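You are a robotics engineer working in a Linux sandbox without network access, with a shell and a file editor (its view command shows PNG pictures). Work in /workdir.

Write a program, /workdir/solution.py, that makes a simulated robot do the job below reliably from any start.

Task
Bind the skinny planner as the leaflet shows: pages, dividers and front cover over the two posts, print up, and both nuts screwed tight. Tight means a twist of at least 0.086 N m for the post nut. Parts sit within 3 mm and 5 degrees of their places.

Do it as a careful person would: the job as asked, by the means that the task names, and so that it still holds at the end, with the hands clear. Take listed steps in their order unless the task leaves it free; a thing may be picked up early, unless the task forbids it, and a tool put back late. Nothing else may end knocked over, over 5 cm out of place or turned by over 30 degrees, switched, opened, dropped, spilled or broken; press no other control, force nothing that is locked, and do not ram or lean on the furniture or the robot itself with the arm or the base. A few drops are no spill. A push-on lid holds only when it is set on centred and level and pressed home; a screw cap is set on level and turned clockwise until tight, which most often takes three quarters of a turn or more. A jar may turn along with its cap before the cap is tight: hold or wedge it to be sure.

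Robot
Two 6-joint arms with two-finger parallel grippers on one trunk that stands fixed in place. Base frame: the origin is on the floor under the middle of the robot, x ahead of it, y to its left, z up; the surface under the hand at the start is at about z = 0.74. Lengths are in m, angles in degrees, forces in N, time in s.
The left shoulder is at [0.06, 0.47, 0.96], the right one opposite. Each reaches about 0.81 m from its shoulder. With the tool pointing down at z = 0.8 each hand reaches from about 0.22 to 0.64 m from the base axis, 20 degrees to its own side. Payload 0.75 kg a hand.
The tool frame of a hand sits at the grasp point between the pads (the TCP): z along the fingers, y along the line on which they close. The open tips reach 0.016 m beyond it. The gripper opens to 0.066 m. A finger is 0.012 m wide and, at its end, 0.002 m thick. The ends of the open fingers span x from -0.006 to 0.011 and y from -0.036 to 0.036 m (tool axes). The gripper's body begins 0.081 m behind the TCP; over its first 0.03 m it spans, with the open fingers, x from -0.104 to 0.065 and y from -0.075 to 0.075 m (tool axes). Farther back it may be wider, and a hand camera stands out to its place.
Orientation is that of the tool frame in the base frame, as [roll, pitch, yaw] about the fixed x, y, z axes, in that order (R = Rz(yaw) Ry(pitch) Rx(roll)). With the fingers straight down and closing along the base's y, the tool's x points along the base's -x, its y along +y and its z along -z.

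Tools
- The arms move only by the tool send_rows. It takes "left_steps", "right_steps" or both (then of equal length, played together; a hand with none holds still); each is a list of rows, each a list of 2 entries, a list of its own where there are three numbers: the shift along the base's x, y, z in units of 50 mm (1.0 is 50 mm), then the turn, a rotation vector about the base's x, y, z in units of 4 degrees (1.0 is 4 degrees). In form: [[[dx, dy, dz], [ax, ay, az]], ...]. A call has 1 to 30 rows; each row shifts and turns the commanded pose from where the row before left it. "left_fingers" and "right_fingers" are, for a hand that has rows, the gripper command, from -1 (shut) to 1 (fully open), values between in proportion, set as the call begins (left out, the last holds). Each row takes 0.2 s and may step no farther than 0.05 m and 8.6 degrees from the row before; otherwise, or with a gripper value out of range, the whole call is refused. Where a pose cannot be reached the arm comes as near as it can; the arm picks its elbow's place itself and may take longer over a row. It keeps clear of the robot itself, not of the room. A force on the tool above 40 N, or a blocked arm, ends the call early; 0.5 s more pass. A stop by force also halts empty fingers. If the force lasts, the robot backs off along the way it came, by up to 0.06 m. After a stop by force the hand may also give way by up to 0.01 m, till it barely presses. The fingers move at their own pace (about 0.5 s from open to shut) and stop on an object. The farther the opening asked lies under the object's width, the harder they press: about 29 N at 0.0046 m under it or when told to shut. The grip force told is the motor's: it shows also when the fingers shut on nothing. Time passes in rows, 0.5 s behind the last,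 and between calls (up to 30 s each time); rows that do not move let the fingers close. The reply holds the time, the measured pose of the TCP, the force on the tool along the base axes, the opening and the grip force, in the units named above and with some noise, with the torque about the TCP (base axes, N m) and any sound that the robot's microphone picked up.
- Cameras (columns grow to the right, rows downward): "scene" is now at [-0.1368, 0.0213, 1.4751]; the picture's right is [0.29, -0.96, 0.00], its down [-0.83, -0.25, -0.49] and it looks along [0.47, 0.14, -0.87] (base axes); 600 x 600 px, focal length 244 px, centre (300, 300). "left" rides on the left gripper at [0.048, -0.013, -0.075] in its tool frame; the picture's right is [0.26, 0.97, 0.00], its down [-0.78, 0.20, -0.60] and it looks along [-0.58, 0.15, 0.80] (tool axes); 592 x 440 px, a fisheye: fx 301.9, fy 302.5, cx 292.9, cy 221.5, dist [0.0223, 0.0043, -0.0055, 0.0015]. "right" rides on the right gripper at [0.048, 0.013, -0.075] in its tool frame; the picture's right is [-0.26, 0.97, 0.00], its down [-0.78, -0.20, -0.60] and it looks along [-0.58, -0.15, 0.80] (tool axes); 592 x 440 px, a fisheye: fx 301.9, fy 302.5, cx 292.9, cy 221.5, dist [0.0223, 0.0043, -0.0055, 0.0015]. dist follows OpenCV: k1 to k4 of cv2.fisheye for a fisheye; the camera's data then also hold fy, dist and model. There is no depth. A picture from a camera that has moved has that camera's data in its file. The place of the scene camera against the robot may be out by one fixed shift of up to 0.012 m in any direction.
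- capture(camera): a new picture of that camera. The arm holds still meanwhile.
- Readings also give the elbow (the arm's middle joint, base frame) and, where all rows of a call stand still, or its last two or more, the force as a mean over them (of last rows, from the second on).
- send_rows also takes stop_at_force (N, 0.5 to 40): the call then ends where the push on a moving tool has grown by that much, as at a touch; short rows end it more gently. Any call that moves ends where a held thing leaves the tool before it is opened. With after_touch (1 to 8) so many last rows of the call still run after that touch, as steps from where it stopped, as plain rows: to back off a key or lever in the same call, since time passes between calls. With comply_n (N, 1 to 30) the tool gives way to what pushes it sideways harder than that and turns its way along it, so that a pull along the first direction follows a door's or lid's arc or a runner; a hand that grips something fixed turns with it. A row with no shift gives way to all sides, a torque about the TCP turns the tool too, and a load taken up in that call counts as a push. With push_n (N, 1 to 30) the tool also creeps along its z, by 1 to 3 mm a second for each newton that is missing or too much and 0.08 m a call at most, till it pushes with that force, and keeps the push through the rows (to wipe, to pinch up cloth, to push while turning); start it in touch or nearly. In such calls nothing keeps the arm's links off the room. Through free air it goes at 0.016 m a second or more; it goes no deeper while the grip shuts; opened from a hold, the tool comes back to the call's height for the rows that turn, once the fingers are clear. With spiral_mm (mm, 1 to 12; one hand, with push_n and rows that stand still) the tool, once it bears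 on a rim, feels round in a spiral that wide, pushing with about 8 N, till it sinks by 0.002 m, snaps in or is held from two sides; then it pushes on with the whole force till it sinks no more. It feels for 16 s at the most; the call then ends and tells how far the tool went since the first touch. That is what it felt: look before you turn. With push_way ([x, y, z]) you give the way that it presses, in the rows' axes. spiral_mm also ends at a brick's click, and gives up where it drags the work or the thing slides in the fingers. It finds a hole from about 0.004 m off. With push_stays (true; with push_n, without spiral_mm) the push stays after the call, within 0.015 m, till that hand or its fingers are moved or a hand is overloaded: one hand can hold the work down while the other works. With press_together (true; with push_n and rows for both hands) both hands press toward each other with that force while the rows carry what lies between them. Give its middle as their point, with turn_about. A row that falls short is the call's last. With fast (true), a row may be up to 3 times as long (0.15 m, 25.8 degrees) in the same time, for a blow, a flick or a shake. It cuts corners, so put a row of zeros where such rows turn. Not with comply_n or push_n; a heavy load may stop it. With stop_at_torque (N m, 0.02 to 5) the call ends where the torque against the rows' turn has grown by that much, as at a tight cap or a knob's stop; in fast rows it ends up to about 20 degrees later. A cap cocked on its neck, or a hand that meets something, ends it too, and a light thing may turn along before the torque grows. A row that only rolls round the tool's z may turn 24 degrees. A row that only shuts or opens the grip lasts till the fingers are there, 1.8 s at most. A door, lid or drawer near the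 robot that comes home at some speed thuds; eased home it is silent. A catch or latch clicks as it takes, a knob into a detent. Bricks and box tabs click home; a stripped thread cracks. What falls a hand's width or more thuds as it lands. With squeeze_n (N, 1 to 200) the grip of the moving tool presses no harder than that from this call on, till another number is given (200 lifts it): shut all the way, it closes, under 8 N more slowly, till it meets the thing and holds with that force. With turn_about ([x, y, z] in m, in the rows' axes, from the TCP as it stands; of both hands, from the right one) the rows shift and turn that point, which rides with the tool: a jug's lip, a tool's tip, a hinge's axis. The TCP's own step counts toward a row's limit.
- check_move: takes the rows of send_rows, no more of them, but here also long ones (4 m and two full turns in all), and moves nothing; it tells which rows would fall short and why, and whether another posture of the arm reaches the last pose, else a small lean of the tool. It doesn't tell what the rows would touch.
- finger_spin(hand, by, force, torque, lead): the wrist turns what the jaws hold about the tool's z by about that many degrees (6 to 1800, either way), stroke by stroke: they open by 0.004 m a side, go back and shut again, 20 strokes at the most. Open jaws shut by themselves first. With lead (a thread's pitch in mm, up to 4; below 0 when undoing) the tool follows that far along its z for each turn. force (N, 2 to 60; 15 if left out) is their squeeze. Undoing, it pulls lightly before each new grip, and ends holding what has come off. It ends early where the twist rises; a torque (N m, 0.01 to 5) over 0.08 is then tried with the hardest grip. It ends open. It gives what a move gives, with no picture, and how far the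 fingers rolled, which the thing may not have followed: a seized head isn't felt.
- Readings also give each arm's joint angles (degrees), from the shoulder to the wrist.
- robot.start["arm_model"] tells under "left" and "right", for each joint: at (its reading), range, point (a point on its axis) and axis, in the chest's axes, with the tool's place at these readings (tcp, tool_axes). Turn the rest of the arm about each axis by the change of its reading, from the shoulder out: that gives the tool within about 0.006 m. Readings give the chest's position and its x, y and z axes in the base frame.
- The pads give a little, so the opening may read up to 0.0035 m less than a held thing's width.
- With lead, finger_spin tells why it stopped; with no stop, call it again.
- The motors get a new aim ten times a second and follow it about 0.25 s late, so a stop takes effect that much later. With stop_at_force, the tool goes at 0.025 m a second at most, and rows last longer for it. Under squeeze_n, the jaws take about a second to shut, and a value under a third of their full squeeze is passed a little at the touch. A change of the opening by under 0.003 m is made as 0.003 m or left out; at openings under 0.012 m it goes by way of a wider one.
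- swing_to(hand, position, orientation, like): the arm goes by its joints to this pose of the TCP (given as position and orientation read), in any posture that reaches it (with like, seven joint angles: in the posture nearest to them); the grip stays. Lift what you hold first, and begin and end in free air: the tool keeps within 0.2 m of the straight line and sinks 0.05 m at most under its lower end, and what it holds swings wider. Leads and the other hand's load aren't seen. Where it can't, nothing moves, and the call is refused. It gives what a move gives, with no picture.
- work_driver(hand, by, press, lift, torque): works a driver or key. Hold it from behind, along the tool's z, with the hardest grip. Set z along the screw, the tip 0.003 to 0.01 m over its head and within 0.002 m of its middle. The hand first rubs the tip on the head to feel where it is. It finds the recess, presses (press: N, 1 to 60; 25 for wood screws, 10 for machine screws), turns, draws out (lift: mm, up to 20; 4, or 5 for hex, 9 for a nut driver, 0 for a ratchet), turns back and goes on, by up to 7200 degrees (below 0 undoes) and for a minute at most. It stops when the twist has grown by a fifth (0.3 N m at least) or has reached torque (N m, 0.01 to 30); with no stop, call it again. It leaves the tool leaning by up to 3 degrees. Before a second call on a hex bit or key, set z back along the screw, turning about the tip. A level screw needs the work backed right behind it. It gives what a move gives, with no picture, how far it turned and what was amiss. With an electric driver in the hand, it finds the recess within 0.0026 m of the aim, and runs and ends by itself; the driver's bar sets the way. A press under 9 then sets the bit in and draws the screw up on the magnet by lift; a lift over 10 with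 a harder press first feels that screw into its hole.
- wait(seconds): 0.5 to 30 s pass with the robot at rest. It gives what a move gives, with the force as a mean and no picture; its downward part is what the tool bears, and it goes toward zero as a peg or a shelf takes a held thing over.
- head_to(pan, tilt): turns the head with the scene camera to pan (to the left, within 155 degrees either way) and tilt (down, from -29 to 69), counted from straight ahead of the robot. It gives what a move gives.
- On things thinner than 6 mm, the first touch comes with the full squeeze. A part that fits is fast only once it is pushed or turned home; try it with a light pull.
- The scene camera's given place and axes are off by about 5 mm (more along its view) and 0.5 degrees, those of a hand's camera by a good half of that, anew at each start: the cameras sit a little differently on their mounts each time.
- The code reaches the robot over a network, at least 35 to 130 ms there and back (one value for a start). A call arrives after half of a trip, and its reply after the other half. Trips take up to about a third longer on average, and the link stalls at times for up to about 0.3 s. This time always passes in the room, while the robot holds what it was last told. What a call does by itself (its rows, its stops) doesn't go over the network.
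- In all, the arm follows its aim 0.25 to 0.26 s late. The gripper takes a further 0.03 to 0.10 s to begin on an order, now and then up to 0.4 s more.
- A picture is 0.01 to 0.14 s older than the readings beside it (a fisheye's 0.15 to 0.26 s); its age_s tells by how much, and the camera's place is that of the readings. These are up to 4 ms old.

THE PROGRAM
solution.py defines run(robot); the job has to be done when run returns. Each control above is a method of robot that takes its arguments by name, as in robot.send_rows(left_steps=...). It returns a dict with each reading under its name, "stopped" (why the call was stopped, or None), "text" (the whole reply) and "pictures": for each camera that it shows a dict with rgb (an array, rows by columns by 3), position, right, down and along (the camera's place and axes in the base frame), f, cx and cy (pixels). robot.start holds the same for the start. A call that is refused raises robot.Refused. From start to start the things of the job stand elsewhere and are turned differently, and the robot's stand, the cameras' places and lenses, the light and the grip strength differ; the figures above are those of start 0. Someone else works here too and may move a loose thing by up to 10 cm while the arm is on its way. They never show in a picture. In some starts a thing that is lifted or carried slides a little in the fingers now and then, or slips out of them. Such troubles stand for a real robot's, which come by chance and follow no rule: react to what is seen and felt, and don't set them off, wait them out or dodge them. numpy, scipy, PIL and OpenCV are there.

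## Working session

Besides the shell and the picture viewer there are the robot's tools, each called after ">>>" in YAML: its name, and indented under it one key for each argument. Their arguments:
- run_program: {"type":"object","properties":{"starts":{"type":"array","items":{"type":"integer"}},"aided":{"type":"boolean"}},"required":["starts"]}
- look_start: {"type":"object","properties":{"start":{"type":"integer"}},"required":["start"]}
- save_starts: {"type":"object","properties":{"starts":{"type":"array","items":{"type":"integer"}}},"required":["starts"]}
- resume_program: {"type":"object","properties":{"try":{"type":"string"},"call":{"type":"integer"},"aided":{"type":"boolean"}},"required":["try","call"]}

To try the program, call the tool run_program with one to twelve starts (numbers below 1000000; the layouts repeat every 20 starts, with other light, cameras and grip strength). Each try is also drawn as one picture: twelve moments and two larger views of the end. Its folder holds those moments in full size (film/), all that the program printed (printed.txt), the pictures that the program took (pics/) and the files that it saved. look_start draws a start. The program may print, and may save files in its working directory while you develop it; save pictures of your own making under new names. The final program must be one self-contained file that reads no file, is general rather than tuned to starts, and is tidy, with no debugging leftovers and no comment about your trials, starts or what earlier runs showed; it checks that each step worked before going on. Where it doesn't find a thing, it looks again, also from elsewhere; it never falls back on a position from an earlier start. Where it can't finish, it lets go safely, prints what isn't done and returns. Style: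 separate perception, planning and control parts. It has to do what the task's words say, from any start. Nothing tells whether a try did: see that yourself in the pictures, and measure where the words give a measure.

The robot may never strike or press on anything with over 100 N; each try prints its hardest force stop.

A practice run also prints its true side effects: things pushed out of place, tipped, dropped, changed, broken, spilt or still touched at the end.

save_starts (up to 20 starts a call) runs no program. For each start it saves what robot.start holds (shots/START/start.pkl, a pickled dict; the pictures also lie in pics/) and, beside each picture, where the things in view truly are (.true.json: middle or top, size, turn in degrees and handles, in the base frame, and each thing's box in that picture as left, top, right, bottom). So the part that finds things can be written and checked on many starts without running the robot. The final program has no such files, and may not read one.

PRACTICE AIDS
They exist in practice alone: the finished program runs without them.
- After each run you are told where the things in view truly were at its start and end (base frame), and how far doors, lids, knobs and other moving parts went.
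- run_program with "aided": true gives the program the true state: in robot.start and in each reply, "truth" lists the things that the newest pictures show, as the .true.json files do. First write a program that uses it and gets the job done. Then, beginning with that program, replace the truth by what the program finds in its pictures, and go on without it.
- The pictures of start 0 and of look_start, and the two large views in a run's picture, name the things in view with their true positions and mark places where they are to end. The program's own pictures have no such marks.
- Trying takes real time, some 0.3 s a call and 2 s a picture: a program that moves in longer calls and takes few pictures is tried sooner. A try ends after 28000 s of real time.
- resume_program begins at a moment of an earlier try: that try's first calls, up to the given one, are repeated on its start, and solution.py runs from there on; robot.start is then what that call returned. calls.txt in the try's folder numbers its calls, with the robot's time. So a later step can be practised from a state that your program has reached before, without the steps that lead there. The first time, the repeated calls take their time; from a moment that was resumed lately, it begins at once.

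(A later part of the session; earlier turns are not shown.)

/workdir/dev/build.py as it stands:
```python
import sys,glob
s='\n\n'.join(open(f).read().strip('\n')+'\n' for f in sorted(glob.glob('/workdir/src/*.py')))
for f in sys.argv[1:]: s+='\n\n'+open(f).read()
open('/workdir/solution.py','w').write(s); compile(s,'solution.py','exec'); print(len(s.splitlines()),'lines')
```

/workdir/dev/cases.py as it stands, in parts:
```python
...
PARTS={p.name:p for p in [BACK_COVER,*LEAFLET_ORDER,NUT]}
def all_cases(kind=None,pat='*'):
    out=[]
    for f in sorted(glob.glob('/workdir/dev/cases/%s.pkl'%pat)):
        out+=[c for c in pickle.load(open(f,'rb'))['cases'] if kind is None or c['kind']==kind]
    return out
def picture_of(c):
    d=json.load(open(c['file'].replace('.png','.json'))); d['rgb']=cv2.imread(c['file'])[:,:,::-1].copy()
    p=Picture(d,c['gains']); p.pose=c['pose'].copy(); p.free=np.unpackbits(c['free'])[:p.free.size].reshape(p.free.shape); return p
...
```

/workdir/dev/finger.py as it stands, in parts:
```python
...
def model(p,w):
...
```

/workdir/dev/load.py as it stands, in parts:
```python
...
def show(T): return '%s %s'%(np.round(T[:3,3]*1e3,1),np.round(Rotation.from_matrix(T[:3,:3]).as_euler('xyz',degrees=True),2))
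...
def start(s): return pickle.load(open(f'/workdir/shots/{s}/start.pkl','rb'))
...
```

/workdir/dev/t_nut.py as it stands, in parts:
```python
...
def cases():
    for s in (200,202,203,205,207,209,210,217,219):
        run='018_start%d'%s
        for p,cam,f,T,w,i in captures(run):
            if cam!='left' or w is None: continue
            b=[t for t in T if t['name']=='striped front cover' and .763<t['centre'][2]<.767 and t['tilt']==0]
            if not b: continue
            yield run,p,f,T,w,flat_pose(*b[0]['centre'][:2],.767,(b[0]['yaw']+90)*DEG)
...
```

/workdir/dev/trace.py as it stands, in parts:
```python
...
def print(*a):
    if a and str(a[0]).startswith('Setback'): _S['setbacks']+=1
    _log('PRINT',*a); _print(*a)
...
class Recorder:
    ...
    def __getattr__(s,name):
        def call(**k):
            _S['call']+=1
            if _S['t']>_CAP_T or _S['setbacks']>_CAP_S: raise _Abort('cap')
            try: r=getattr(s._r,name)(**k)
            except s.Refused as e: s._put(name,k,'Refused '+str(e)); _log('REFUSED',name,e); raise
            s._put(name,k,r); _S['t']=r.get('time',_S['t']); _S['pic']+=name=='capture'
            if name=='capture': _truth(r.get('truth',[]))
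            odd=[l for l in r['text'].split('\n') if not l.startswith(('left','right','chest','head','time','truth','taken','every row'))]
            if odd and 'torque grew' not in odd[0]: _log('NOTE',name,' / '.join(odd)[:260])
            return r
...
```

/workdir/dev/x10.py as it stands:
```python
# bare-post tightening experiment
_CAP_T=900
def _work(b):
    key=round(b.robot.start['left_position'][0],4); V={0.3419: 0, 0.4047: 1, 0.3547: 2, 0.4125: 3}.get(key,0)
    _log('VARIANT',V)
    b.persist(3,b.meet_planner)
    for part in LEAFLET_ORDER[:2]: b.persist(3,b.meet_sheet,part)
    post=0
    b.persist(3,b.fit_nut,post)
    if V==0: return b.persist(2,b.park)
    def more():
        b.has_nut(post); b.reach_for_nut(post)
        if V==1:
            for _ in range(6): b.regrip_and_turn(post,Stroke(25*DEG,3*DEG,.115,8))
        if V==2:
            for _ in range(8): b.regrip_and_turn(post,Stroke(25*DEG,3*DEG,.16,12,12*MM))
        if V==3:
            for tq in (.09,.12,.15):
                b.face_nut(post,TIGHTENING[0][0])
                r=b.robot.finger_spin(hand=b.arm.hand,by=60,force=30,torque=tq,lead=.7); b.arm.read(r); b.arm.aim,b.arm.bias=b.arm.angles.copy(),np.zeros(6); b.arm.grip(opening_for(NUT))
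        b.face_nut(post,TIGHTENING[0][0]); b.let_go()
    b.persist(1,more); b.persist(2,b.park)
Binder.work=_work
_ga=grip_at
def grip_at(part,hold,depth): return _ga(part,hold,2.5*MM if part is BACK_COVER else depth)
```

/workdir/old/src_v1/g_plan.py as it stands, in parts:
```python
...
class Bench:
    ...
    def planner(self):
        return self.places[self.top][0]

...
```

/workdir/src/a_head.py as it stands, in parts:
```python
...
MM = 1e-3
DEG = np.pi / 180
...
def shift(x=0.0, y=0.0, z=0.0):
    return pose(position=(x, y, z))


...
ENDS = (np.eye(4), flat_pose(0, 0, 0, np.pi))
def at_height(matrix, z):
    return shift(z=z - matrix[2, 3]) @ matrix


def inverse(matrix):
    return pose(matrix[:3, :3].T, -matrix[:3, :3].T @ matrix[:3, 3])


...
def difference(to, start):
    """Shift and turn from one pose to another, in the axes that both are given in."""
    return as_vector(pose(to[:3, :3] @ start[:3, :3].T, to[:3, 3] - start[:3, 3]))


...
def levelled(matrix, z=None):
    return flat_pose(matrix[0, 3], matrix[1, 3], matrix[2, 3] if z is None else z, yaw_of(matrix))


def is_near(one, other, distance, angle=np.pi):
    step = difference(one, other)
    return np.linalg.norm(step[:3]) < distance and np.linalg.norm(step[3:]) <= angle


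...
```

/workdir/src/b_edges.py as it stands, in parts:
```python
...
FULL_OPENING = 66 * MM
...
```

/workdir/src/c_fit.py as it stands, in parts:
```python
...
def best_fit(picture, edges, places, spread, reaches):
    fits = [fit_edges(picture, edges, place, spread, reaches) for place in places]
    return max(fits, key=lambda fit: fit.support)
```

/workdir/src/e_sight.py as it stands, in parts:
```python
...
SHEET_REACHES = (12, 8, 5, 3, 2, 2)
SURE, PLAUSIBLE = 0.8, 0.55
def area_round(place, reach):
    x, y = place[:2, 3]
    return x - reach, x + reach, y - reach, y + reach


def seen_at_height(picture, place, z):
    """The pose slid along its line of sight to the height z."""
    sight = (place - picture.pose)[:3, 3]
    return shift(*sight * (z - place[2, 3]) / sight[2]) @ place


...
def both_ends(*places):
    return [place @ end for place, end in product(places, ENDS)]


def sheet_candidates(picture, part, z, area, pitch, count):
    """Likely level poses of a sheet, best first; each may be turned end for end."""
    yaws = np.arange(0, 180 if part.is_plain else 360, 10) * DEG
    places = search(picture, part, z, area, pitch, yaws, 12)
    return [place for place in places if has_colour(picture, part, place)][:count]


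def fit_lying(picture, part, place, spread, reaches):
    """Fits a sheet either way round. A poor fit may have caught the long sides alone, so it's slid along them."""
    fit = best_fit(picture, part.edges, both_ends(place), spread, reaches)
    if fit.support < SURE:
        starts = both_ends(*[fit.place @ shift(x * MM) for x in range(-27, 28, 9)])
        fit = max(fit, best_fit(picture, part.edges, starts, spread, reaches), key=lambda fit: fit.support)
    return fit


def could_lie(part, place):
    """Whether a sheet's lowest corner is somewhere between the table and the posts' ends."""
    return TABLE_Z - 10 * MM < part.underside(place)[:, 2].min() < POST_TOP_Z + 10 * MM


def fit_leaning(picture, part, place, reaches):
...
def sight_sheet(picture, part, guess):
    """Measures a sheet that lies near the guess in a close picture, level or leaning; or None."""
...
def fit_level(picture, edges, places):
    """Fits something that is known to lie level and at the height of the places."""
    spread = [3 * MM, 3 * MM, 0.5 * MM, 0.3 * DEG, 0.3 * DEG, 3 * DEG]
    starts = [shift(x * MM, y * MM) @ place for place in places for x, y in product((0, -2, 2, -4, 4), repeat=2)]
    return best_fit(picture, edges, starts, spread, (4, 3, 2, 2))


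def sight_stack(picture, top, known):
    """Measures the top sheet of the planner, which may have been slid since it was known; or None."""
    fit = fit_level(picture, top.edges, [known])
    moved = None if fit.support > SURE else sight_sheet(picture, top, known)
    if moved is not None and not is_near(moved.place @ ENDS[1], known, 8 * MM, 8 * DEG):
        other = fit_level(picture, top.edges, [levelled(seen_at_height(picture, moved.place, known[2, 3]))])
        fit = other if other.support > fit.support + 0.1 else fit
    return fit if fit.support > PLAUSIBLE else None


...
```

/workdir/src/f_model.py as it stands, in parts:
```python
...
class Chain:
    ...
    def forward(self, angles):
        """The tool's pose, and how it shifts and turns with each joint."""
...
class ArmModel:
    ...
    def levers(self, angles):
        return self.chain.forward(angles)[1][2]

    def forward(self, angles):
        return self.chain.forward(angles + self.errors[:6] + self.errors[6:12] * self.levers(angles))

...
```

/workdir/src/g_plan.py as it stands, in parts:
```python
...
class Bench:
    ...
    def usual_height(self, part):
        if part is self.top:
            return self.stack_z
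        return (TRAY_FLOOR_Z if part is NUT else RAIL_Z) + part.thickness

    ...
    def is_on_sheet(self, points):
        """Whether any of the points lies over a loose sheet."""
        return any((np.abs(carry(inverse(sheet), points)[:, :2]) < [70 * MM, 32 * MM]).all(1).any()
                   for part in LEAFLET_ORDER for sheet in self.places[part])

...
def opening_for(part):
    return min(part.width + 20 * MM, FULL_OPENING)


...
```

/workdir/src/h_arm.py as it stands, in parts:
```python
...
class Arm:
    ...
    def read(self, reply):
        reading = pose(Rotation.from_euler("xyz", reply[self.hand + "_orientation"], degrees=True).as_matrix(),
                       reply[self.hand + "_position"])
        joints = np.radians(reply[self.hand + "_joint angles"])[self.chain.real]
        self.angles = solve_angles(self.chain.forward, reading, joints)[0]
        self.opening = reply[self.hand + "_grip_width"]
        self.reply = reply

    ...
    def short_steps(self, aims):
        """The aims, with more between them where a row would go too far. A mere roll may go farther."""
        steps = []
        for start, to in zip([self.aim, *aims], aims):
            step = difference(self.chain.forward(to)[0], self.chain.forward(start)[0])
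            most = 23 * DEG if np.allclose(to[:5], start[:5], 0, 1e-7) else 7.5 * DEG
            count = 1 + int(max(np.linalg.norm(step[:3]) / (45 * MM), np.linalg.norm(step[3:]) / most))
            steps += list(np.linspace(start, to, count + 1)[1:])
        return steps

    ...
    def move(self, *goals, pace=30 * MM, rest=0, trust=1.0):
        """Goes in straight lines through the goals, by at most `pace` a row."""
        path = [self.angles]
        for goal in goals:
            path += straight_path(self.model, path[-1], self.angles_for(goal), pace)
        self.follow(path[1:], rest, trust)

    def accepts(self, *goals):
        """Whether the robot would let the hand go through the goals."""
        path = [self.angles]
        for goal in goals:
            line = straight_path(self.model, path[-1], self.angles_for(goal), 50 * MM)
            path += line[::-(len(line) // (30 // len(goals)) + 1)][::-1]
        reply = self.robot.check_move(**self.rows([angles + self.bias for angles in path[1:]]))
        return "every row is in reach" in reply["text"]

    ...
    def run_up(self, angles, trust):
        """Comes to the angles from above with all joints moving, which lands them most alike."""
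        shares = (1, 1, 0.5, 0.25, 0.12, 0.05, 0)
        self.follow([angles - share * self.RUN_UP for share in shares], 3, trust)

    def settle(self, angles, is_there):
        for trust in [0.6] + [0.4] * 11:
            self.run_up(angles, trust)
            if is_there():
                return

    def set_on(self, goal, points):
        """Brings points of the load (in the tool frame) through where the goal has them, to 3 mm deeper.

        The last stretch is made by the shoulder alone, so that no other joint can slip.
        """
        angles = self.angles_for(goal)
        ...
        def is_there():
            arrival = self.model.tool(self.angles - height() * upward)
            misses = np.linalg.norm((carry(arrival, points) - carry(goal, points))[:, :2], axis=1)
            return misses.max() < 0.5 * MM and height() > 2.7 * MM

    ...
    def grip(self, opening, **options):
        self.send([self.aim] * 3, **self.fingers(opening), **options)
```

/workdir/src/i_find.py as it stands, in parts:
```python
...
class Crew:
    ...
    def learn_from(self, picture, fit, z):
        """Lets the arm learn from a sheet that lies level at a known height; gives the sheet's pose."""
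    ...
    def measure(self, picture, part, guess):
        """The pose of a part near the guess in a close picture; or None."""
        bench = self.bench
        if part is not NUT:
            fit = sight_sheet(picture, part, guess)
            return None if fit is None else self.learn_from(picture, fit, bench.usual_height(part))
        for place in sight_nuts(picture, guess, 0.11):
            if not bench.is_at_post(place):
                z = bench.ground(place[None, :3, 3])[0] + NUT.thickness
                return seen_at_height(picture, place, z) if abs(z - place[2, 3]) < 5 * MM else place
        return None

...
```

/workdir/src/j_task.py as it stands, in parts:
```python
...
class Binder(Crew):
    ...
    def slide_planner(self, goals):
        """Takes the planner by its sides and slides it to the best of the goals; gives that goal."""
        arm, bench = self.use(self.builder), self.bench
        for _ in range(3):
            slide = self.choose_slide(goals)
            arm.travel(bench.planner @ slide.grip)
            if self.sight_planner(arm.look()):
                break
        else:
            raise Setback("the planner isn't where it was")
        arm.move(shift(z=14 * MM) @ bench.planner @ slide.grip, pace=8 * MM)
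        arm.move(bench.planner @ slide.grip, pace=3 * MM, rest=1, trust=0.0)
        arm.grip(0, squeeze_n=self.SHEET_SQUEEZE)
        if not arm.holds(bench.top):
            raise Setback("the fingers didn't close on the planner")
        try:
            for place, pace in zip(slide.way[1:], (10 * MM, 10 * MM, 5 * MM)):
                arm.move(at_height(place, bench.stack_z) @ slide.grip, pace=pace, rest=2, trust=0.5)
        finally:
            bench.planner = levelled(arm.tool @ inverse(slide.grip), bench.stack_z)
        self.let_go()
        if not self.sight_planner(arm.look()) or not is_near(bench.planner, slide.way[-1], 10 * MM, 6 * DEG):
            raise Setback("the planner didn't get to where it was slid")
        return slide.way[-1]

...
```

```bash
cd /workdir && python - <<'E'
import re
def sub(f,a,b,n=1):
    s=open(f).read(); assert s.count(a)>=1,(f,a); open(f,'w').write(s.replace(a,b) if n==0 else s.replace(a,b,n))
sub('src/h_arm.py','''            step = difference(self.chain.forward(to)[0], self.chain.forward(start)[0])
            most = 23 * DEG if np.allclose(to[:5], start[:5], 0, 1e-7) else 7.5 * DEG
            count = 1 + int(max(np.linalg.norm(step[:3]) / (45 * MM), np.linalg.norm(step[3:]) / most))
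            steps += list(np.linspace(start, to, count + 1)[1:])
''','''            if np.allclose(to[:5], start[:5], 0, 1e-7):
                rows = abs(to[5] - start[5]) / (23 * DEG)
            else:
                step = difference(self.chain.forward(to)[0], self.chain.forward(start)[0])
                rows = max(np.linalg.norm(step[:3]) / (45 * MM), np.linalg.norm(step[3:]) / (7.5 * DEG))
            steps += list(np.linspace(start, to, int(rows) + 2)[1:])
''')
sub('src/h_arm.py','''    def settle(self, angles, is_there):
        for trust in [0.6] + [0.4] * 11:
            self.run_up(angles, trust)
            if is_there():
                return
''','''    def settle(self, angles, is_there):
        """Runs up to the angles till the hand is there, or till it seems to rest on something."""
        bias = self.bias
        for trust in [0.6] + [0.4] * 11:
            self.run_up(angles, trust)
            if self.model.levers(angles) @ (self.bias - bias) < -6 * MM:
                self.bias = bias
                return
            if is_there():
                return
''')
sub('src/g_plan.py','min(part.width + 20 * MM, FULL_OPENING)','min(part.width + 36 * MM, FULL_OPENING)')
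sub('src/j_task.py','''        try:
            for place, pace in zip(slide.way[1:], (10 * MM, 10 * MM, 5 * MM)):
                arm.move(at_height(place, bench.stack_z) @ slide.grip, pace=pace, rest=2, trust=0.5)
        finally:
            bench.planner = levelled(arm.tool @ inverse(slide.grip), bench.stack_z)
''','''        grip = slide.grip.copy()
        grip[[0, 2], 3] = (inverse(bench.planner) @ arm.tool)[[0, 2], 3]
        try:
            arm.drag([at_height(place, bench.planner[2, 3] + 1 * MM) @ grip for place in slide.way[1:]])
        finally:
            bench.planner = levelled(arm.tool @ inverse(grip), bench.stack_z)
''')
sub('src/j_task.py','slide.way[-1], 10 * MM, 6 * DEG)','slide.way[-1], 12 * MM, 6 * DEG)')
sub('src/h_arm.py','''    def accepts(self, *goals):''','''    def drag(self, goals):
        """Goes slowly through the goals against friction, and makes up for what is missing at the last."""
        for goal in goals[:-1]:
            self.move(goal, pace=10 * MM, rest=2, trust=0.3)
        for _ in range(4):
            self.move(goals[-1], pace=5 * MM, rest=2, trust=0.6)
            if is_near(self.tool, goals[-1], 2.5 * MM):
                break

    def accepts(self, *goals):''')
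sub('src/e_sight.py','''    """Fits a sheet either way round. A poor fit may have caught the long sides alone, so it's slid along them."""
    fit = best_fit(picture, part.edges, both_ends(place), spread, reaches)
    if fit.support < SURE:
        starts = both_ends(*[fit.place @ shift(x * MM) for x in range(-27, 28, 9)])
        fit = max(fit, best_fit(picture, part.edges, starts, spread, reaches), key=lambda fit: fit.support)
    return fit
''','''    """Fits a sheet either way round. A poor fit may have caught some of the edges alone, so it's slid about."""
    fit = best_fit(picture, part.edges, both_ends(place), spread, reaches)
    across = [] if part.is_plain else [shift(y=y * MM) for y in (-14, 14, 40)]
    for slides in (across, [shift(x * MM) for x in range(-27, 28, 9)]):
        if slides and fit.support < SURE:
            slid = best_fit(picture, part.edges, both_ends(*[fit.place @ slide for slide in slides]), spread, reaches)
            fit = max(fit, slid, key=lambda fit: fit.support)
    return fit
''')
sub('src/e_sight.py','''    moved = None if fit.support > SURE else sight_sheet(picture, top, known)
    if moved is not None and not is_near(moved.place @ ENDS[1], known, 8 * MM, 8 * DEG):
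        other = fit_level(picture, top.edges, [levelled(seen_at_height(picture, moved.place, known[2, 3]))])
        fit = other if other.support > fit.support + 0.1 else fit
    return fit if fit.support > PLAUSIBLE else None
''','''    if fit.support < SURE:
        spread = [6 * MM, 6 * MM, 0.7 * MM, 0.4 * DEG, 0.4 * DEG, 4 * DEG]
        for place in [known, *sheet_candidates(picture, top, known[2, 3], area_round(known, 0.17), 2.5 * MM, 4)]:
            place = levelled(fit_lying(picture, top, place, spread, SHEET_REACHES).place, known[2, 3])
            moved = fit_level(picture, top.edges, [place])
            is_likely = moved.support > SURE or is_near(place, known, 30 * MM, 20 * DEG)
            is_end_for_end = is_near(place @ ENDS[1], known, 8 * MM, 8 * DEG)
            if is_likely and not is_end_for_end and moved.support > fit.support + 0.1:
                fit = moved
    return fit if fit.support > PLAUSIBLE else None
''')
sub('dev/trace.py',"'taken','every row'))]","'taken','every row','stops so far'))]")
E
cat dev/t_meas2.py | head -50; cat > /tmp/a.py <<'E'
exec(open('/workdir/dev/cases.py').read())
import time
rng=np.random.default_rng(0)
res={}
C=all_cases('sight_planner')
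print(len(C))
for c in C[int(sys.argv[1])::2]:
    top=PARTS[c['before']['bound'][-1]]
    pic=picture_of(c); known=c['after']['planner'] if c['run']!='019_start8' else c['before']['planner']
    f=fit_level(pic,top.edges,[known])
    if c['run']=='019_start8':
        g=sight_stack(pic,top,known); print(c['run'],c['p'],show(known),None if g is None else ('%.2f'%g.support,show(g.place)),flush=True); continue
    res.setdefault(top.name,[]).append(round(f.support,2))
for k,v in res.items(): print(k,sorted(v))
E
(python /tmp/a.py 0 & python /tmp/a.py 1; wait)
```

```text
exec(open('/workdir/dev/cases.py').read())
import time
from collections import defaultdict
G=defaultdict(list); t0=time.time(); n_=0
for c in all_cases('measure',sys.argv[1] if len(sys.argv)>1 else '*'):
    n=c['args'][0]
    if n=='nut': continue
    pic=picture_of(c); fit=sight_sheet(pic,PARTS[n],c['args'][1]); T=true_pose(c,n); n_+=1
    if fit is None:
        if T is not None: print('miss',c['run'],c['p'],n,show(c['args'][1]),show(T),c['result'] is not None)
        continue
    if T is None: print('ghost',c['run'],c['p'],n); continue
    A=fit.place; G[c['run'],c['before']['hand']].append((c,np.r_[(A-T)[:2,3]*1e3,wrapped(yaw_of(A)-yaw_of(T))/DEG],T,fit.support))
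sup=[]
for k,g in G.items():
    for c,e,T,s in g:
        near=[x[1] for x in g if apart(x[2],T)<.15]; d=e-np.median(near,0); sup.append(s)
        if np.hypot(*d[:2])>3.5 or abs(d[2])>3 or s<.75: print(k,'p%d'%c['p'],c['args'][0],d,len(near),'sup %.2f'%s,'bound',len(c['before']['bound']))
print(n_,np.percentile(sup,[0,5,25,50]),time.time()-t0)
306
019_start8 43 [353.4 265.5 743. ] [ 0.    0.   17.99] ('1.00', '[353.6 264.9 743.1] [ 0.02 -0.08 17.89]')
306
019_start8 45 [397.7 328.9 743. ] [  0.     0.   173.18] ('0.99', '[398.3 329.7 742.8] [  0.08   0.08 172.7 ]')
019_start8 47 [398.2 329.7 742.9] [  0.     0.   172.69] ('0.99', '[398.  329.9 742.7] [  0.08   0.13 172.77]')
019_start8 48 [398.  329.8 742.8] [  0.     0.   172.76] ('0.97', '[397.  330.1 742.7] [  0.06   0.13 172.14]')
019_start8 51 [397.  330.2 743. ] [  0.    0.  172.2] ('0.95', '[386.6 322.2 743. ] [  0.04   0.15 167.68]')
019_start8 52 [332.3 404.  742.8] [   0.      0.   -178.45] None
019_start8 53 [332.3 404.  742.8] [   0.      0.   -178.45] None
019_start8 55 [332.3 404.  742.8] [   0.      0.   -178.45] None
019_start8 56 [332.3 404.  742.8] [   0.      0.   -178.45] None
019_start8 58 [332.3 404.  742.8] [   0.      0.   -178.45] None
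019_start8 60 [332.3 404.  742.8] [   0.      0.   -178.45] None
back cover [np.float64(0.87), np.float64(0.97), np.float64(0.97), np.float64(0.98), np.float64(0.98), np.float64(0.98), np.float64(1.0)]
note pages [np.float64(0.14), np.float64(0.78), np.float64(0.84), np.float64(0.88), np.float64(0.88), np.float64(0.88), np.float64(0.89), np.float64(0.9), np.float64(0.94)]
teal divider [np.float64(0.96), np.float64(0.96), np.float64(0.97), np.float64(1.0)]
week pages [np.float64(0.71), np.float64(0.71), np.float64(0.86), np.float64(0.88), np.float64(0.89), np.float64(0.89), np.float64(0.89), np.float64(0.91), np.float64(0.92), np.float64(0.93), np.float64(0.95)]
month pages [np.float64(0.31), np.float64(0.36), np.float64(0.42), np.float64(0.64), np.float64(0.64), np.float64(0.68), np.float64(0.72), np.float64(0.82), np.float64(0.84), np.float64(0.87), np.float64(0.88), np.float64(0.91), np.float64(0.91)]
front cover [np.float64(0.03), np.float64(0.75), np.float64(0.87), np.float64(0.88), np.float64(0.88), np.float64(0.89), np.float64(0.9), np.float64(0.9), np.float64(0.9), np.float64(0.91), np.float64(0.91), np.float64(0.92), np.float64(0.92), np.float64(0.92), np.float64(0.93), np.float64(0.93), np.float64(0.93), np.float64(0.93), np.float64(0.93), np.float64(0.94), np.float64(0.94), np.float64(0.94), np.float64(0.94), np.float64(0.94), np.float64(0.94), np.float64(0.95), np.float64(0.95), np.float64(0.95), np.float64(0.95), np.float64(0.95), np.float64(0.95), np.float64(0.95), np.float64(0.95), np.float64(0.96), np.float64(0.96), np.float64(0.96), np.float64(0.96), np.float64(0.96), np.float64(0.96), np.float64(0.96), np.float64(0.96), np.float64(0.96), np.float64(0.97), np.float64(0.97), np.float64(0.97), np.float64(0.97), np.float64(0.97), np.float64(0.97), np.float64(0.97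), np.float64(0.97), np.float64(0.97), np.float64(0.97), np.float64(0.97), np.float64(0.98), np.float64(0.98), np.float64(0.98), np.float64(0.98), np.float64(0.98), np.float64(0.98), np.float64(0.98), np.float64(0.98), np.float64(0.98), np.float64(0.98), np.float64(0.98), np.float64(0.98), np.float64(0.98), np.float64(0.98), np.float64(0.98), np.float64(0.98), np.float64(0.99), np.float64(0.99), np.float64(0.99), np.float64(0.99), np.float64(0.99), np.float64(0.99), np.float64(0.99), np.float64(0.99), np.float64(0.99), np.float64(0.99), np.float64(0.99), np.float64(0.99), np.float64(0.99), np.float64(0.99), np.float64(0.99), np.float64(0.99), np.float64(0.99), np.float64(0.99), np.float64(0.99), np.float64(0.99), np.float64(0.99), np.float64(0.99), np.float64(0.99), np.float64(1.0), np.float64(1.0), np.float64(1.0), np.float64(1.0), np.float64(1.0), np.float64(1.0), np.float64(1.0)]
orange divider [np.float64(0.91), np.float64(0.92), np.float64(0.94), np.float64(0.95)]
019_start8 62 [332.3 404.  742.8] [   0.      0.   -178.45] None
back cover [np.float64(0.88), np.float64(0.97), np.float64(0.98), np.float64(0.98), np.float64(0.99), np.float64(0.99)]
note pages [np.float64(0.17), np.float64(0.18), np.float64(0.53), np.float64(0.75), np.float64(0.89), np.float64(0.93), np.float64(0.93), np.float64(0.95)]
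teal divider [np.float64(0.84), np.float64(0.94), np.float64(0.94), np.float64(0.95), np.float64(0.95), np.float64(0.95), np.float64(0.97)]
orange divider [np.float64(0.91), np.float64(0.92), np.float64(0.95), np.float64(0.97), np.float64(0.97), np.float64(0.97)]
front cover [np.float64(0.8), np.float64(0.84), np.float64(0.88), np.float64(0.88), np.float64(0.88), np.float64(0.89), np.float64(0.9), np.float64(0.9), np.float64(0.91), np.float64(0.91), np.float64(0.91), np.float64(0.92), np.float64(0.92), np.float64(0.92), np.float64(0.92), np.float64(0.92), np.float64(0.93), np.float64(0.93), np.float64(0.93), np.float64(0.93), np.float64(0.93), np.float64(0.94), np.float64(0.94), np.float64(0.94), np.float64(0.94), np.float64(0.95), np.float64(0.95), np.float64(0.95), np.float64(0.95), np.float64(0.95), np.float64(0.96), np.float64(0.96), np.float64(0.96), np.float64(0.96), np.float64(0.96), np.float64(0.96), np.float64(0.96), np.float64(0.96), np.float64(0.96), np.float64(0.96), np.float64(0.96), np.float64(0.96), np.float64(0.96), np.float64(0.97), np.float64(0.97), np.float64(0.97), np.float64(0.97), np.float64(0.97), np.float64(0.97), np.float64(0.97), np.float64(0.98), np.float64(0.98), np.float64(0.98), np.float64(0.98), np.float64(0.98), np.float64(0.98), np.float64(0.98), np.float64(0.98), np.float64(0.98), np.float64(0.98), np.float64(0.98), np.float64(0.98), np.float64(0.98), np.float64(0.98), np.float64(0.98), np.float64(0.98), np.float64(0.98), np.float64(0.98), np.float64(0.98), np.float64(0.98), np.float64(0.99), np.float64(0.99), np.float64(0.99), np.float64(0.99), np.float64(0.99), np.float64(0.99), np.float64(0.99), np.float64(0.99), np.float64(0.99), np.float64(0.99), np.float64(0.99), np.float64(0.99), np.float64(0.99), np.float64(0.99), np.float64(0.99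), np.float64(0.99), np.float64(0.99), np.float64(0.99), np.float64(0.99), np.float64(0.99), np.float64(0.99), np.float64(0.99), np.float64(0.99), np.float64(0.99), np.float64(1.0), np.float64(1.0), np.float64(1.0), np.float64(1.0), np.float64(1.0), np.float64(1.0)]
week pages [np.float64(0.64), np.float64(0.73), np.float64(0.88), np.float64(0.89), np.float64(0.9), np.float64(0.91), np.float64(0.91), np.float64(0.93)]
month pages [np.float64(0.4), np.float64(0.44), np.float64(0.52), np.float64(0.64), np.float64(0.64), np.float64(0.64), np.float64(0.82), np.float64(0.86), np.float64(0.86), np.float64(0.87), np.float64(0.89), np.float64(0.92)]
```

```bash
cd /workdir && python - <<'E'
def sub(f,a,b,n=1):
    s=open(f).read(); assert s.count(a)>=1,(f,a); open(f,'w').write(s.replace(a,b,n))
sub('src/i_find.py','''            fit = sight_sheet(picture, part, guess)
            return None if fit is None else self.learn_from(picture, fit, bench.usual_height(part))
''','''            fit = sight_sheet(picture, part, guess)
            if fit is None or part is bench.top and (fit.support < SURE or bench.is_on_sheet(fit.place[None, :3, 3])):
                return None
            return self.learn_from(picture, fit, bench.usual_height(part))
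''')
E
python dev/build.py dev/trace.py dev/x10.py
```

```text
2181 lines
```

>>> run_program:
  starts: [6,7,8,9]
  aided: true

```text
start 6: the program ran to its end; ended at 463 s after 287 calls; force stops 0; side effects: none; picture: runs/020_start6/film.png
truly, at the start (base frame, m): back cover middle [0.334, 0.305, 0.757], turned -89.0 degrees; note page block middle [0.352, 0.599, 0.76], turned -82.0 degrees; teal tab divider middle [0.36, -0.104, 0.759], turned -88.0 degrees; week page block middle [0.363, 0.514, 0.76], turned -82.0 degrees; orange tab divider middle [0.355, 0.068, 0.759], turned -88.0 degrees; month page block middle [0.34, 0.684, 0.76], turned -82.0 degrees; striped front cover middle [0.352, -0.018, 0.759], turned -88.0 degrees; post nut middle [0.249, 0.57, 0.751], turned -76.0 degrees; post nut middle [0.264, -0.038, 0.751], turned 110.0 degrees; cover tray middle [0.337, -0.018, 0.749], turned -88.0 degrees; planner leaflet middle [0.643, 0.263, 0.873], turned -83.0 degrees; page tray middle [0.337, 0.597, 0.749], turned -82.0 degrees
truly, at the end (base frame, m): back cover middle [0.398, 0.429, 0.757], turned 78.0 degrees; note page block middle [0.351, 0.6, 0.76], turned -82.0 degrees; teal tab divider middle [0.36, -0.104, 0.759], turned -88.0 degrees; week page block middle [0.363, 0.515, 0.76], turned -82.0 degrees; orange tab divider middle [0.355, 0.068, 0.759], turned -88.0 degrees; month page block middle [0.34, 0.685, 0.76], turned -82.0 degrees; striped front cover middle [0.352, -0.018, 0.759], turned -88.0 degrees; post nut middle [0.43, 0.404, 0.772], turned 9.0 degrees; post nut middle [0.264, -0.038, 0.751], turned 110.0 degrees; page tray middle [0.336, 0.598, 0.749], turned -82.0 degrees; folded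 teal t-shirt middle [0.53, -0.354, 0.771], turned -89.0 degrees; folded teal t-shirt middle [0.54, -0.35, 0.75], turned -91.0 degrees; planner leaflet middle [0.643, 0.263, 0.873], turned -83.0 degrees
Setback: the planner has left its place by the tray.
Setback: the nut isn't between the fingers.
Setback: the planner has left its place by the tray.
Not done: the note pages not bound, the teal divider not bound, the week pages not bound, the orange divider not bound, the month pages not bound, the front cover not bound, nut 1 not tight, nut 2 not tight.

start 7: the program ran to its end; ended at 388 s after 246 calls; force stops 0; side effects: none; picture: runs/020_start7/film.png
truly, at the start (base frame, m): back cover middle [0.446, 0.244, 0.757], turned -100.0 degrees; note page block middle [0.41, 0.509, 0.76], turned -87.0 degrees; teal tab divider middle [0.385, -0.057, 0.759], turned -95.0 degrees; week page block middle [0.413, 0.424, 0.76], turned -87.0 degrees; orange tab divider middle [0.401, 0.114, 0.759], turned -95.0 degrees; month page block middle [0.406, 0.595, 0.76], turned -87.0 degrees; striped front cover middle [0.388, 0.029, 0.759], turned -95.0 degrees; post nut middle [0.313, 0.419, 0.751], turned 38.0 degrees; post nut middle [0.283, 0.039, 0.751], turned 85.0 degrees; cover tray middle [0.373, 0.031, 0.749], turned -95.0 degrees; page tray middle [0.395, 0.509, 0.749], turned -87.0 degrees; planner leaflet middle [0.657, 0.283, 0.873], turned -89.0 degrees; folded teal t-shirt middle [0.58, -0.355, 0.771], turned -89.0 degrees; folded teal t-shirt middle [0.59, -0.351, 0.75], turned -91.0 degrees
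truly, at the end (base frame, m): back cover middle [0.317, 0.199, 0.757], turned -110.0 degrees; note page block middle [0.41, 0.509, 0.76], turned -87.0 degrees; teal tab divider middle [0.385, -0.065, 0.759], turned -95.0 degrees; week page block middle [0.413, 0.424, 0.76], turned -87.0 degrees; orange tab divider middle [0.401, 0.106, 0.759], turned -95.0 degrees; month page block middle [0.406, 0.595, 0.76], turned -87.0 degrees; striped front cover middle [0.388, 0.021, 0.759], turned -95.0 degrees; post nut middle [0.29, 0.229, 0.772], turned 120.0 degrees; post nut middle [0.283, 0.032, 0.751], turned 84.0 degrees; page tray middle [0.395, 0.509, 0.749], turned -87.0 degrees; folded teal t-shirt middle [0.58, -0.355, 0.771], turned -89.0 degrees; folded teal t-shirt middle [0.59, -0.351, 0.75], turned -91.0 degrees; planner leaflet middle [0.657, 0.283, 0.873], turned -89.0 degrees
Setback: the planner has left its place by the tray.
Not done: the note pages not bound, the teal divider not bound, the week pages not bound, the orange divider not bound, the month pages not bound, the front cover not bound, nut 2 not tight.

start 8: the program ran to its end; ended at 430 s after 260 calls; force stops 1, the hardest at 40 N; side effects: none; picture: runs/020_start8/film.png
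truly, at the start (base frame, m): back cover middle [0.35, 0.26, 0.757], turned -73.0 degrees; note page block middle [0.353, 0.491, 0.76], turned -89.0 degrees; teal tab divider middle [0.349, -0.097, 0.759], turned -94.0 degrees; week page block middle [0.354, 0.405, 0.76], turned -89.0 degrees; orange tab divider middle [0.362, 0.074, 0.759], turned -94.0 degrees; month page block middle [0.352, 0.577, 0.76], turned -89.0 degrees; striped front cover middle [0.35, -0.011, 0.759], turned -94.0 degrees; post nut middle [0.252, 0.397, 0.751], turned -167.0 degrees; post nut middle [0.246, -0.003, 0.751], turned 86.0 degrees; cover tray middle [0.335, -0.01, 0.749], turned -94.0 degrees; planner leaflet middle [0.618, 0.238, 0.873], turned -91.0 degrees; page tray middle [0.338, 0.491, 0.749], turned -89.0 degrees; folded teal t-shirt middle [0.53, -0.405, 0.771], turned -89.0 degrees
truly, at the end (base frame, m): back cover middle [0.379, 0.322, 0.757], turned 84.0 degrees; note page block middle [0.354, 0.491, 0.76], turned -89.0 degrees; teal tab divider middle [0.349, -0.097, 0.759], turned -94.0 degrees; week page block middle [0.354, 0.405, 0.76], turned -89.0 degrees; orange tab divider middle [0.362, 0.074, 0.759], turned -94.0 degrees; month page block middle [0.353, 0.577, 0.76], turned -89.0 degrees; striped front cover middle [0.35, -0.011, 0.759], turned -94.0 degrees; post nut middle [0.414, 0.3, 0.775], turned -143.0 degrees; post nut middle [0.246, -0.003, 0.751], turned 86.0 degrees; page tray middle [0.339, 0.49, 0.749], turned -89.0 degrees; folded teal t-shirt middle [0.53, -0.405, 0.771], turned -89.0 degrees; folded teal t-shirt middle [0.54, -0.401, 0.75], turned -91.0 degrees; planner leaflet middle [0.618, 0.238, 0.873], turned -91.0 degrees
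Setback: the planner has left its place by the tray.
Setback: the fingers didn't close on the planner.
Setback: the fingers didn't close on the planner.
Setback: the planner has left its place by the tray.
Not done: the note pages not bound, the teal divider not bound, the week pages not bound, the orange divider not bound, the month pages not bound, the front cover not bound, nut 1 not tight, nut 2 not tight.

start 9: the program ran to its end; ended at 590 s after 290 calls; force stops 0; side effects: none; picture: runs/020_start9/film.png
truly, at the start (base frame, m): back cover middle [0.38, 0.185, 0.757], turned -117.0 degrees; note page block middle [0.391, 0.454, 0.76], turned -90.0 degrees; teal tab divider middle [0.41, -0.107, 0.759], turned -90.0 degrees; week page block middle [0.391, 0.368, 0.76], turned -90.0 degrees; orange tab divider middle [0.411, 0.065, 0.759], turned -90.0 degrees; month page block middle [0.391, 0.54, 0.76], turned -90.0 degrees; striped front cover middle [0.405, -0.021, 0.759], turned -90.0 degrees; post nut middle [0.271, 0.42, 0.751], turned -90.0 degrees; post nut middle [0.3, -0.02, 0.751], turned 90.0 degrees; planner leaflet middle [0.66, 0.222, 0.873], turned -85.0 degrees; page tray middle [0.376, 0.454, 0.749], turned -90.0 degrees; cover tray middle [0.39, -0.021, 0.749], turned -90.0 degrees
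truly, at the end (base frame, m): back cover middle [0.328, 0.156, 0.757], turned -111.0 degrees; note page block middle [0.391, 0.454, 0.76], turned -90.0 degrees; teal tab divider middle [0.41, -0.109, 0.759], turned -90.0 degrees; week page block middle [0.391, 0.368, 0.76], turned -90.0 degrees; orange tab divider middle [0.411, 0.063, 0.759], turned -90.0 degrees; month page block middle [0.391, 0.54, 0.76], turned -90.0 degrees; striped front cover middle [0.405, -0.023, 0.759], turned -90.0 degrees; post nut middle [0.301, 0.186, 0.772], turned -19.0 degrees; post nut middle [0.3, -0.022, 0.751], turned 90.0 degrees; page tray middle [0.376, 0.454, 0.749], turned -90.0 degrees; folded teal t-shirt middle [0.58, -0.405, 0.771], turned -89.0 degrees; folded teal t-shirt middle [0.59, -0.401, 0.75], turned -91.0 degrees; planner leaflet middle [0.66, 0.222, 0.873], turned -85.0 degrees
Setback: the planner has left its place by the tray.
Setback: the planner has left its place by the tray.
Setback: the nut isn't between the fingers.
Setback: the planner has left its place by the tray.
Not done: the note pages not bound, the teal divider not bound, the week pages not bound, the orange divider not bound, the month pages not bound, the front cover not bound, nut 1 not tight, nut 2 not tight.
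```

```bash
cd /workdir && cat > dev/nv.sh <<'E'
#!/bin/bash
# nv.sh RUN [width]: nut stage view
sed -n '/> fit_nut/,$p' /workdir/runs/$1/trace.txt | grep -v -E "choose_slide|spot_tray|> slide_planner|sight_round_post|sight_posts|sight_held|^.{18} *! |look_with_load|choose_leg|sight_nuts" | sed -e 's/ c[0-9]* */ /; s/|-*0\.0 -*0\.0 /|/g; s/ -> None//; s/  */ /g; s/backcove/B/g; s/postnut/N/g; s/,t0)/)/g; s/= face_nut nut in tool/face/; s/planner </P</; s/= turn_nut/TURN/; s/,757|/|/g; s/ F\[[^ ]* [^ ]* / F[/g' | cut -c1-${2:-150}
E
chmod +x dev/nv.sh; dev/nv.sh 020_start6
```

```text
 101.5 p36 > fit_nut 0
 101.5 p36 > wedge_planner 0
 112.1 p38 = sight_tray left <332.2 603.4 750.0|8.3> -> <332.2 604.5 750.0|8.4> 
 124.5 p39 = sight_stack back cover <336.3 309.2 742.9|1.2> -> fit 0.99 <333.7 309.7 743.3|0.0 0.2 1.6> 
 149.1 p40 TRUE B(412,436|180)
 149.1 p41 = sight_stack back cover <409.9 441.8 743.0|-179.7> -> fit 0.99 <409.9 442.0 742.5|-179.5> 
 149.1 p41 = slide_planner -> <410.5 443.3 743.0|-179.6> 
 166.8 p43 = pick nut leg 0.4 left hold<1.5 0.0 0.0|0.0> <242.9 572.9 761.5|30.0>-><446.1 424.0 785.0|126.5> last toolT<247.4 576.0 819.6|0.2 -0.3 29.
 166.8 p43 > set_nut 0
 171.8 p44 TRUE N(418,444,800|111,t1)
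 171.8 p45 = sight_stack back cover <409.9 442.0 742.7|-179.5> -> fit 0.99 <409.9 442.5 742.8|-179.4> 
 185.6 p45 = set_on left T<445.8 424.5 796.4|126.6> err [-1.2 -0.1 -1.9 0. 0.4 0.2] 
 198.8 p45 TURN 269/270 t0.060 p10 free left 1890 z792.0 w13.9 F[13.0] T-0.11 -> z790.1 w13.9 F[11.5] T0.07
 198.8 p45 > screw_down 0
 198.8 p46 TRUE B(409,436|180) N(445,417,776|202)
 201.7 p47 TRUE B(409,436|180) N(445,417,776|202)
 201.7 p48 TRUE B(409,436|180) N(445,417,776|202)
 201.7 p48 face [ 1.4 -0.2 6.8] z 787.5 P<406.6 442.4 743.0|-179.5>
 215.2 p48 TURN 269/270 t0.060 p0 free left 1620 z787.3 w13.9 F[5.0] T-0.08 -> z786.6 w13.9 F[4.8] T0.20
 215.2 p49 TRUE B(408,436|179) N(444,417,775|-67)
 215.2 p49 face [ 0.2 -1.1 5.3] z 785.5 P<406.4 442.8 743.0|179.2>
 227.5 p49 TURN 269/270 t0.060 p0 free left 1350 z785.3 w13.9 F[3.2] T-0.14 -> z784.7 w13.9 F[2.7] T0.05
 227.5 p50 TRUE B(408,437|176) N(443,416,775|23)
 227.5 p51 TRUE B(408,437|176) N(443,416,775|23)
 235.6 p52 TRUE B(408,437|176) N(443,416,775|23)
 235.6 p53 TRUE B(408,437|176) N(443,416,775|23)
 235.6 p53 face [1.4 0.4 8.3] z 788.0 P<406.1 443.2 743.0|176.8>
 247.5 p53 TURN 270/270 t0.060 p0 free left 1080 z787.6 w13.9 F[3.0] T-0.07 -> z787.1 w13.9 F[4.5] T0.06
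 247.5 p54 TRUE B(407,436|176) N(442,415,774|113)
 247.5 p55 TRUE B(407,436|176) N(442,415,774|113)
 247.5 p55 face [ 0.5 -1.5 6.9] z 786.0 P<405.2 442.7 743.0|176.7>
 259.3 p55 TURN 269/270 t0.060 p0 free left 810 z785.9 w13.9 F[2.9] T0.05 -> z785.4 w13.9 F[3.0] T0.04
 259.3 p56 TRUE B(407,436|176) N(442,415,774|203)
 259.3 p56 face [ 1.3 -2.3 6.7] z 785.3 P<405.0 442.9 743.0|176.8>
 272.0 p56 TURN 269/270 t0.060 p0 free left 540 z785.1 w13.9 F[-0.2] T-0.19 -> z784.6 w13.9 F[0.4] T0.13
 272.0 p57 TRUE B(404,436|177) N(439,415,773|-67)
 274.8 p58 TRUE B(404,436|177) N(439,415,773|-67)
 274.8 p58 face [ 1.3 -0.3 9.8] z 787.9 P<402.4 442.7 743.0|177.1>
 287.0 p58 TURN 270/270 t0.060 p0 free left 270 z786.7 w13.9 F[3.1] T-0.07 -> z786.1 w13.9 F[3.1] T0.07
 287.0 p59 TRUE B(402,436|176) N(437,415,772|23)
 287.0 p60 TRUE B(402,436|176) N(437,415,772|23)
 287.0 p60 face [ 0.9 -1.5 7.8] z 785.3 P<400.3 442.3 743.0|176.9>
 298.4 p60 TURN 210/210 t0.060 p0 free left 60 z785.0 w13.9 F[2.7] T-0.14 -> z784.5 w13.9 F[1.4] T0.09
 298.4 p61 TRUE B(402,436|176) N(436,415,772|172)
 298.4 p62 TRUE B(402,436|176) N(436,415,772|172)
 301.3 p63 TRUE B(402,436|176) N(436,415,772|172)
 301.3 p63 face [2.4 0.1 8. ] z 785.1 P<399.6 442.2 743.0|177.0>
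 314.2 p63 TURN 59/60 t0.060 p8 free left 0 z784.0 w13.9 F[12.2] T-0.08 -> z783.0 w13.9 F[8.9] T0.15
 314.2 p64 TRUE B(399,435|176) N(433,414,772|116)
 314.2 p65 TRUE B(399,435|176) N(433,414,772|116)
 330.0 p66 TRUE B(399,435|176) N(433,414,772|116)
 330.0 p66 face [ 2.7 -0.5 7.3] z 784.3 P<396.9 441.2 743.0|176.4>
 339.6 p66 TURN 36/60 t0.060 p8 STOP left -35 z783.6 w13.9 F[10.5] T-0.08 -> z781.4 w13.9 F[1.1] T-0.24
 339.6 p67 TRUE B(398,434|174) N(432,412,772|108)
 339.6 p67 PRINT Setback: the planner has left its place by the tray.
 343.7 p67 > fit_nut 0
 343.7 p67 > wedge_planner 0
 346.9 p69 = sight_tray left <332.2 604.5 750.0|8.4> -> <332.5 605.0 750.0|8.3> 
 351.7 p70 = sight_stack back cover <395.6 440.0 743.0|174.9> -> fit 0.97 <395.3 439.6 742.5|0.1 0.0 174.9> 
 367.8 p71 TRUE B(414,436|180) N(449,417,772|114)
 367.8 p72 = sight_stack back cover <411.1 441.8 743.0|179.8> -> fit 0.95 <411.1 442.1 742.7|0.1 0.0 -179.8> 
 367.8 p72 = slide_planner -> <410.6 443.7 743.0|-179.7> 
 367.8 p72 > has_nut 0
 373.8 p74 = sight_stack back cover <411.2 442.2 742.8|-179.8> -> fit 0.97 <411.4 442.4 742.9|-179.8> 
 373.8 p74 = has_nut -> True 
 380.4 p74 > screw_down 0
 380.4 p75 TRUE B(414,436|180) N(449,417,772|114)
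 383.3 p76 TRUE B(414,436|180) N(449,417,772|114)
 383.3 p77 TRUE B(414,436|180) N(449,417,772|114)
 383.3 p77 face [2.8 0.1 8. ] z 785.0 P<411.5 442.5 743.0|-179.8>
 395.6 p77 TURN 61/60 t0.060 p8 free left -97 z783.7 w13.9 F[12.9] T-0.06 -> z780.2 w13.9 F[5.8] T0.18
 395.6 p78 TRUE B(409,435|174) N(442,413,772|105)
 398.5 p79 TRUE B(409,435|174) N(442,413,772|105)
 398.5 p79 face [3. 0.6 8.7] z 785.7 P<406.5 441.5 743.0|174.6>
 410.2 p79 TURN 61/60 t0.060 p8 free left -158 z784.2 w13.9 F[9.4] T0.00 -> z780.9 w13.9 F[5.9] T0.21
 410.2 p80 TRUE B(403,432|170) N(435,407,772|101)
 410.2 p80 PRINT Setback: the nut isn't between the fingers.
 415.0 p80 > fit_nut 0
 415.0 p80 > has_nut 0
 416.6 p82 = sight_stack back cover <406.5 441.5 743.0|174.6> -> fit 0.96 <400.5 438.5 743.1|170.9> 
 416.6 p82 = has_nut -> True 
 423.0 p82 > screw_down 0
 423.0 p83 TRUE B(403,432|170) N(435,407,772|101)
 423.0 p84 TRUE B(403,432|170) N(435,407,772|101)
 428.5 p85 TRUE B(403,432|170) N(435,407,772|101)
 428.5 p86 TRUE B(403,432|170) N(435,407,772|101)
 428.5 p86 face [ 2.6 -1.1 8.7] z 785.7 P<400.6 438.3 743.0|170.9>
 436.1 p86 TURN 16/60 t0.060 p8 STOP left -174 z784.8 w13.9 F[10.1] T-0.08 -> z783.1 w13.9 F[1.1] T-0.16
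 436.1 p87 TRUE B(400,431|170) N(433,406,772|101)
 441.5 p88 TRUE B(400,431|170) N(433,406,772|101)
 441.5 p89 TRUE B(400,431|170) N(433,406,772|101)
 441.5 p89 face [2.2 0. 8.5] z 785.5 P<398.4 437.1 743.0|170.5>
 453.3 p89 TURN 30/30 t0.090 p8 free left -205 z784.2 w13.9 F[11.0] T-0.18 -> z781.4 w13.9 F[8.7] T0.06
 453.3 p90 TRUE B(398,429|168) N(430,404,772|99)
 453.3 p90 PRINT Setback: the planner has left its place by the tray.
 462.9 p90 PRINT Not done: the note pages not bound, the teal divider not bound, the week pages not bound, the orange divider not bound, the month pag
 462.9 p90 end cpu 32
```

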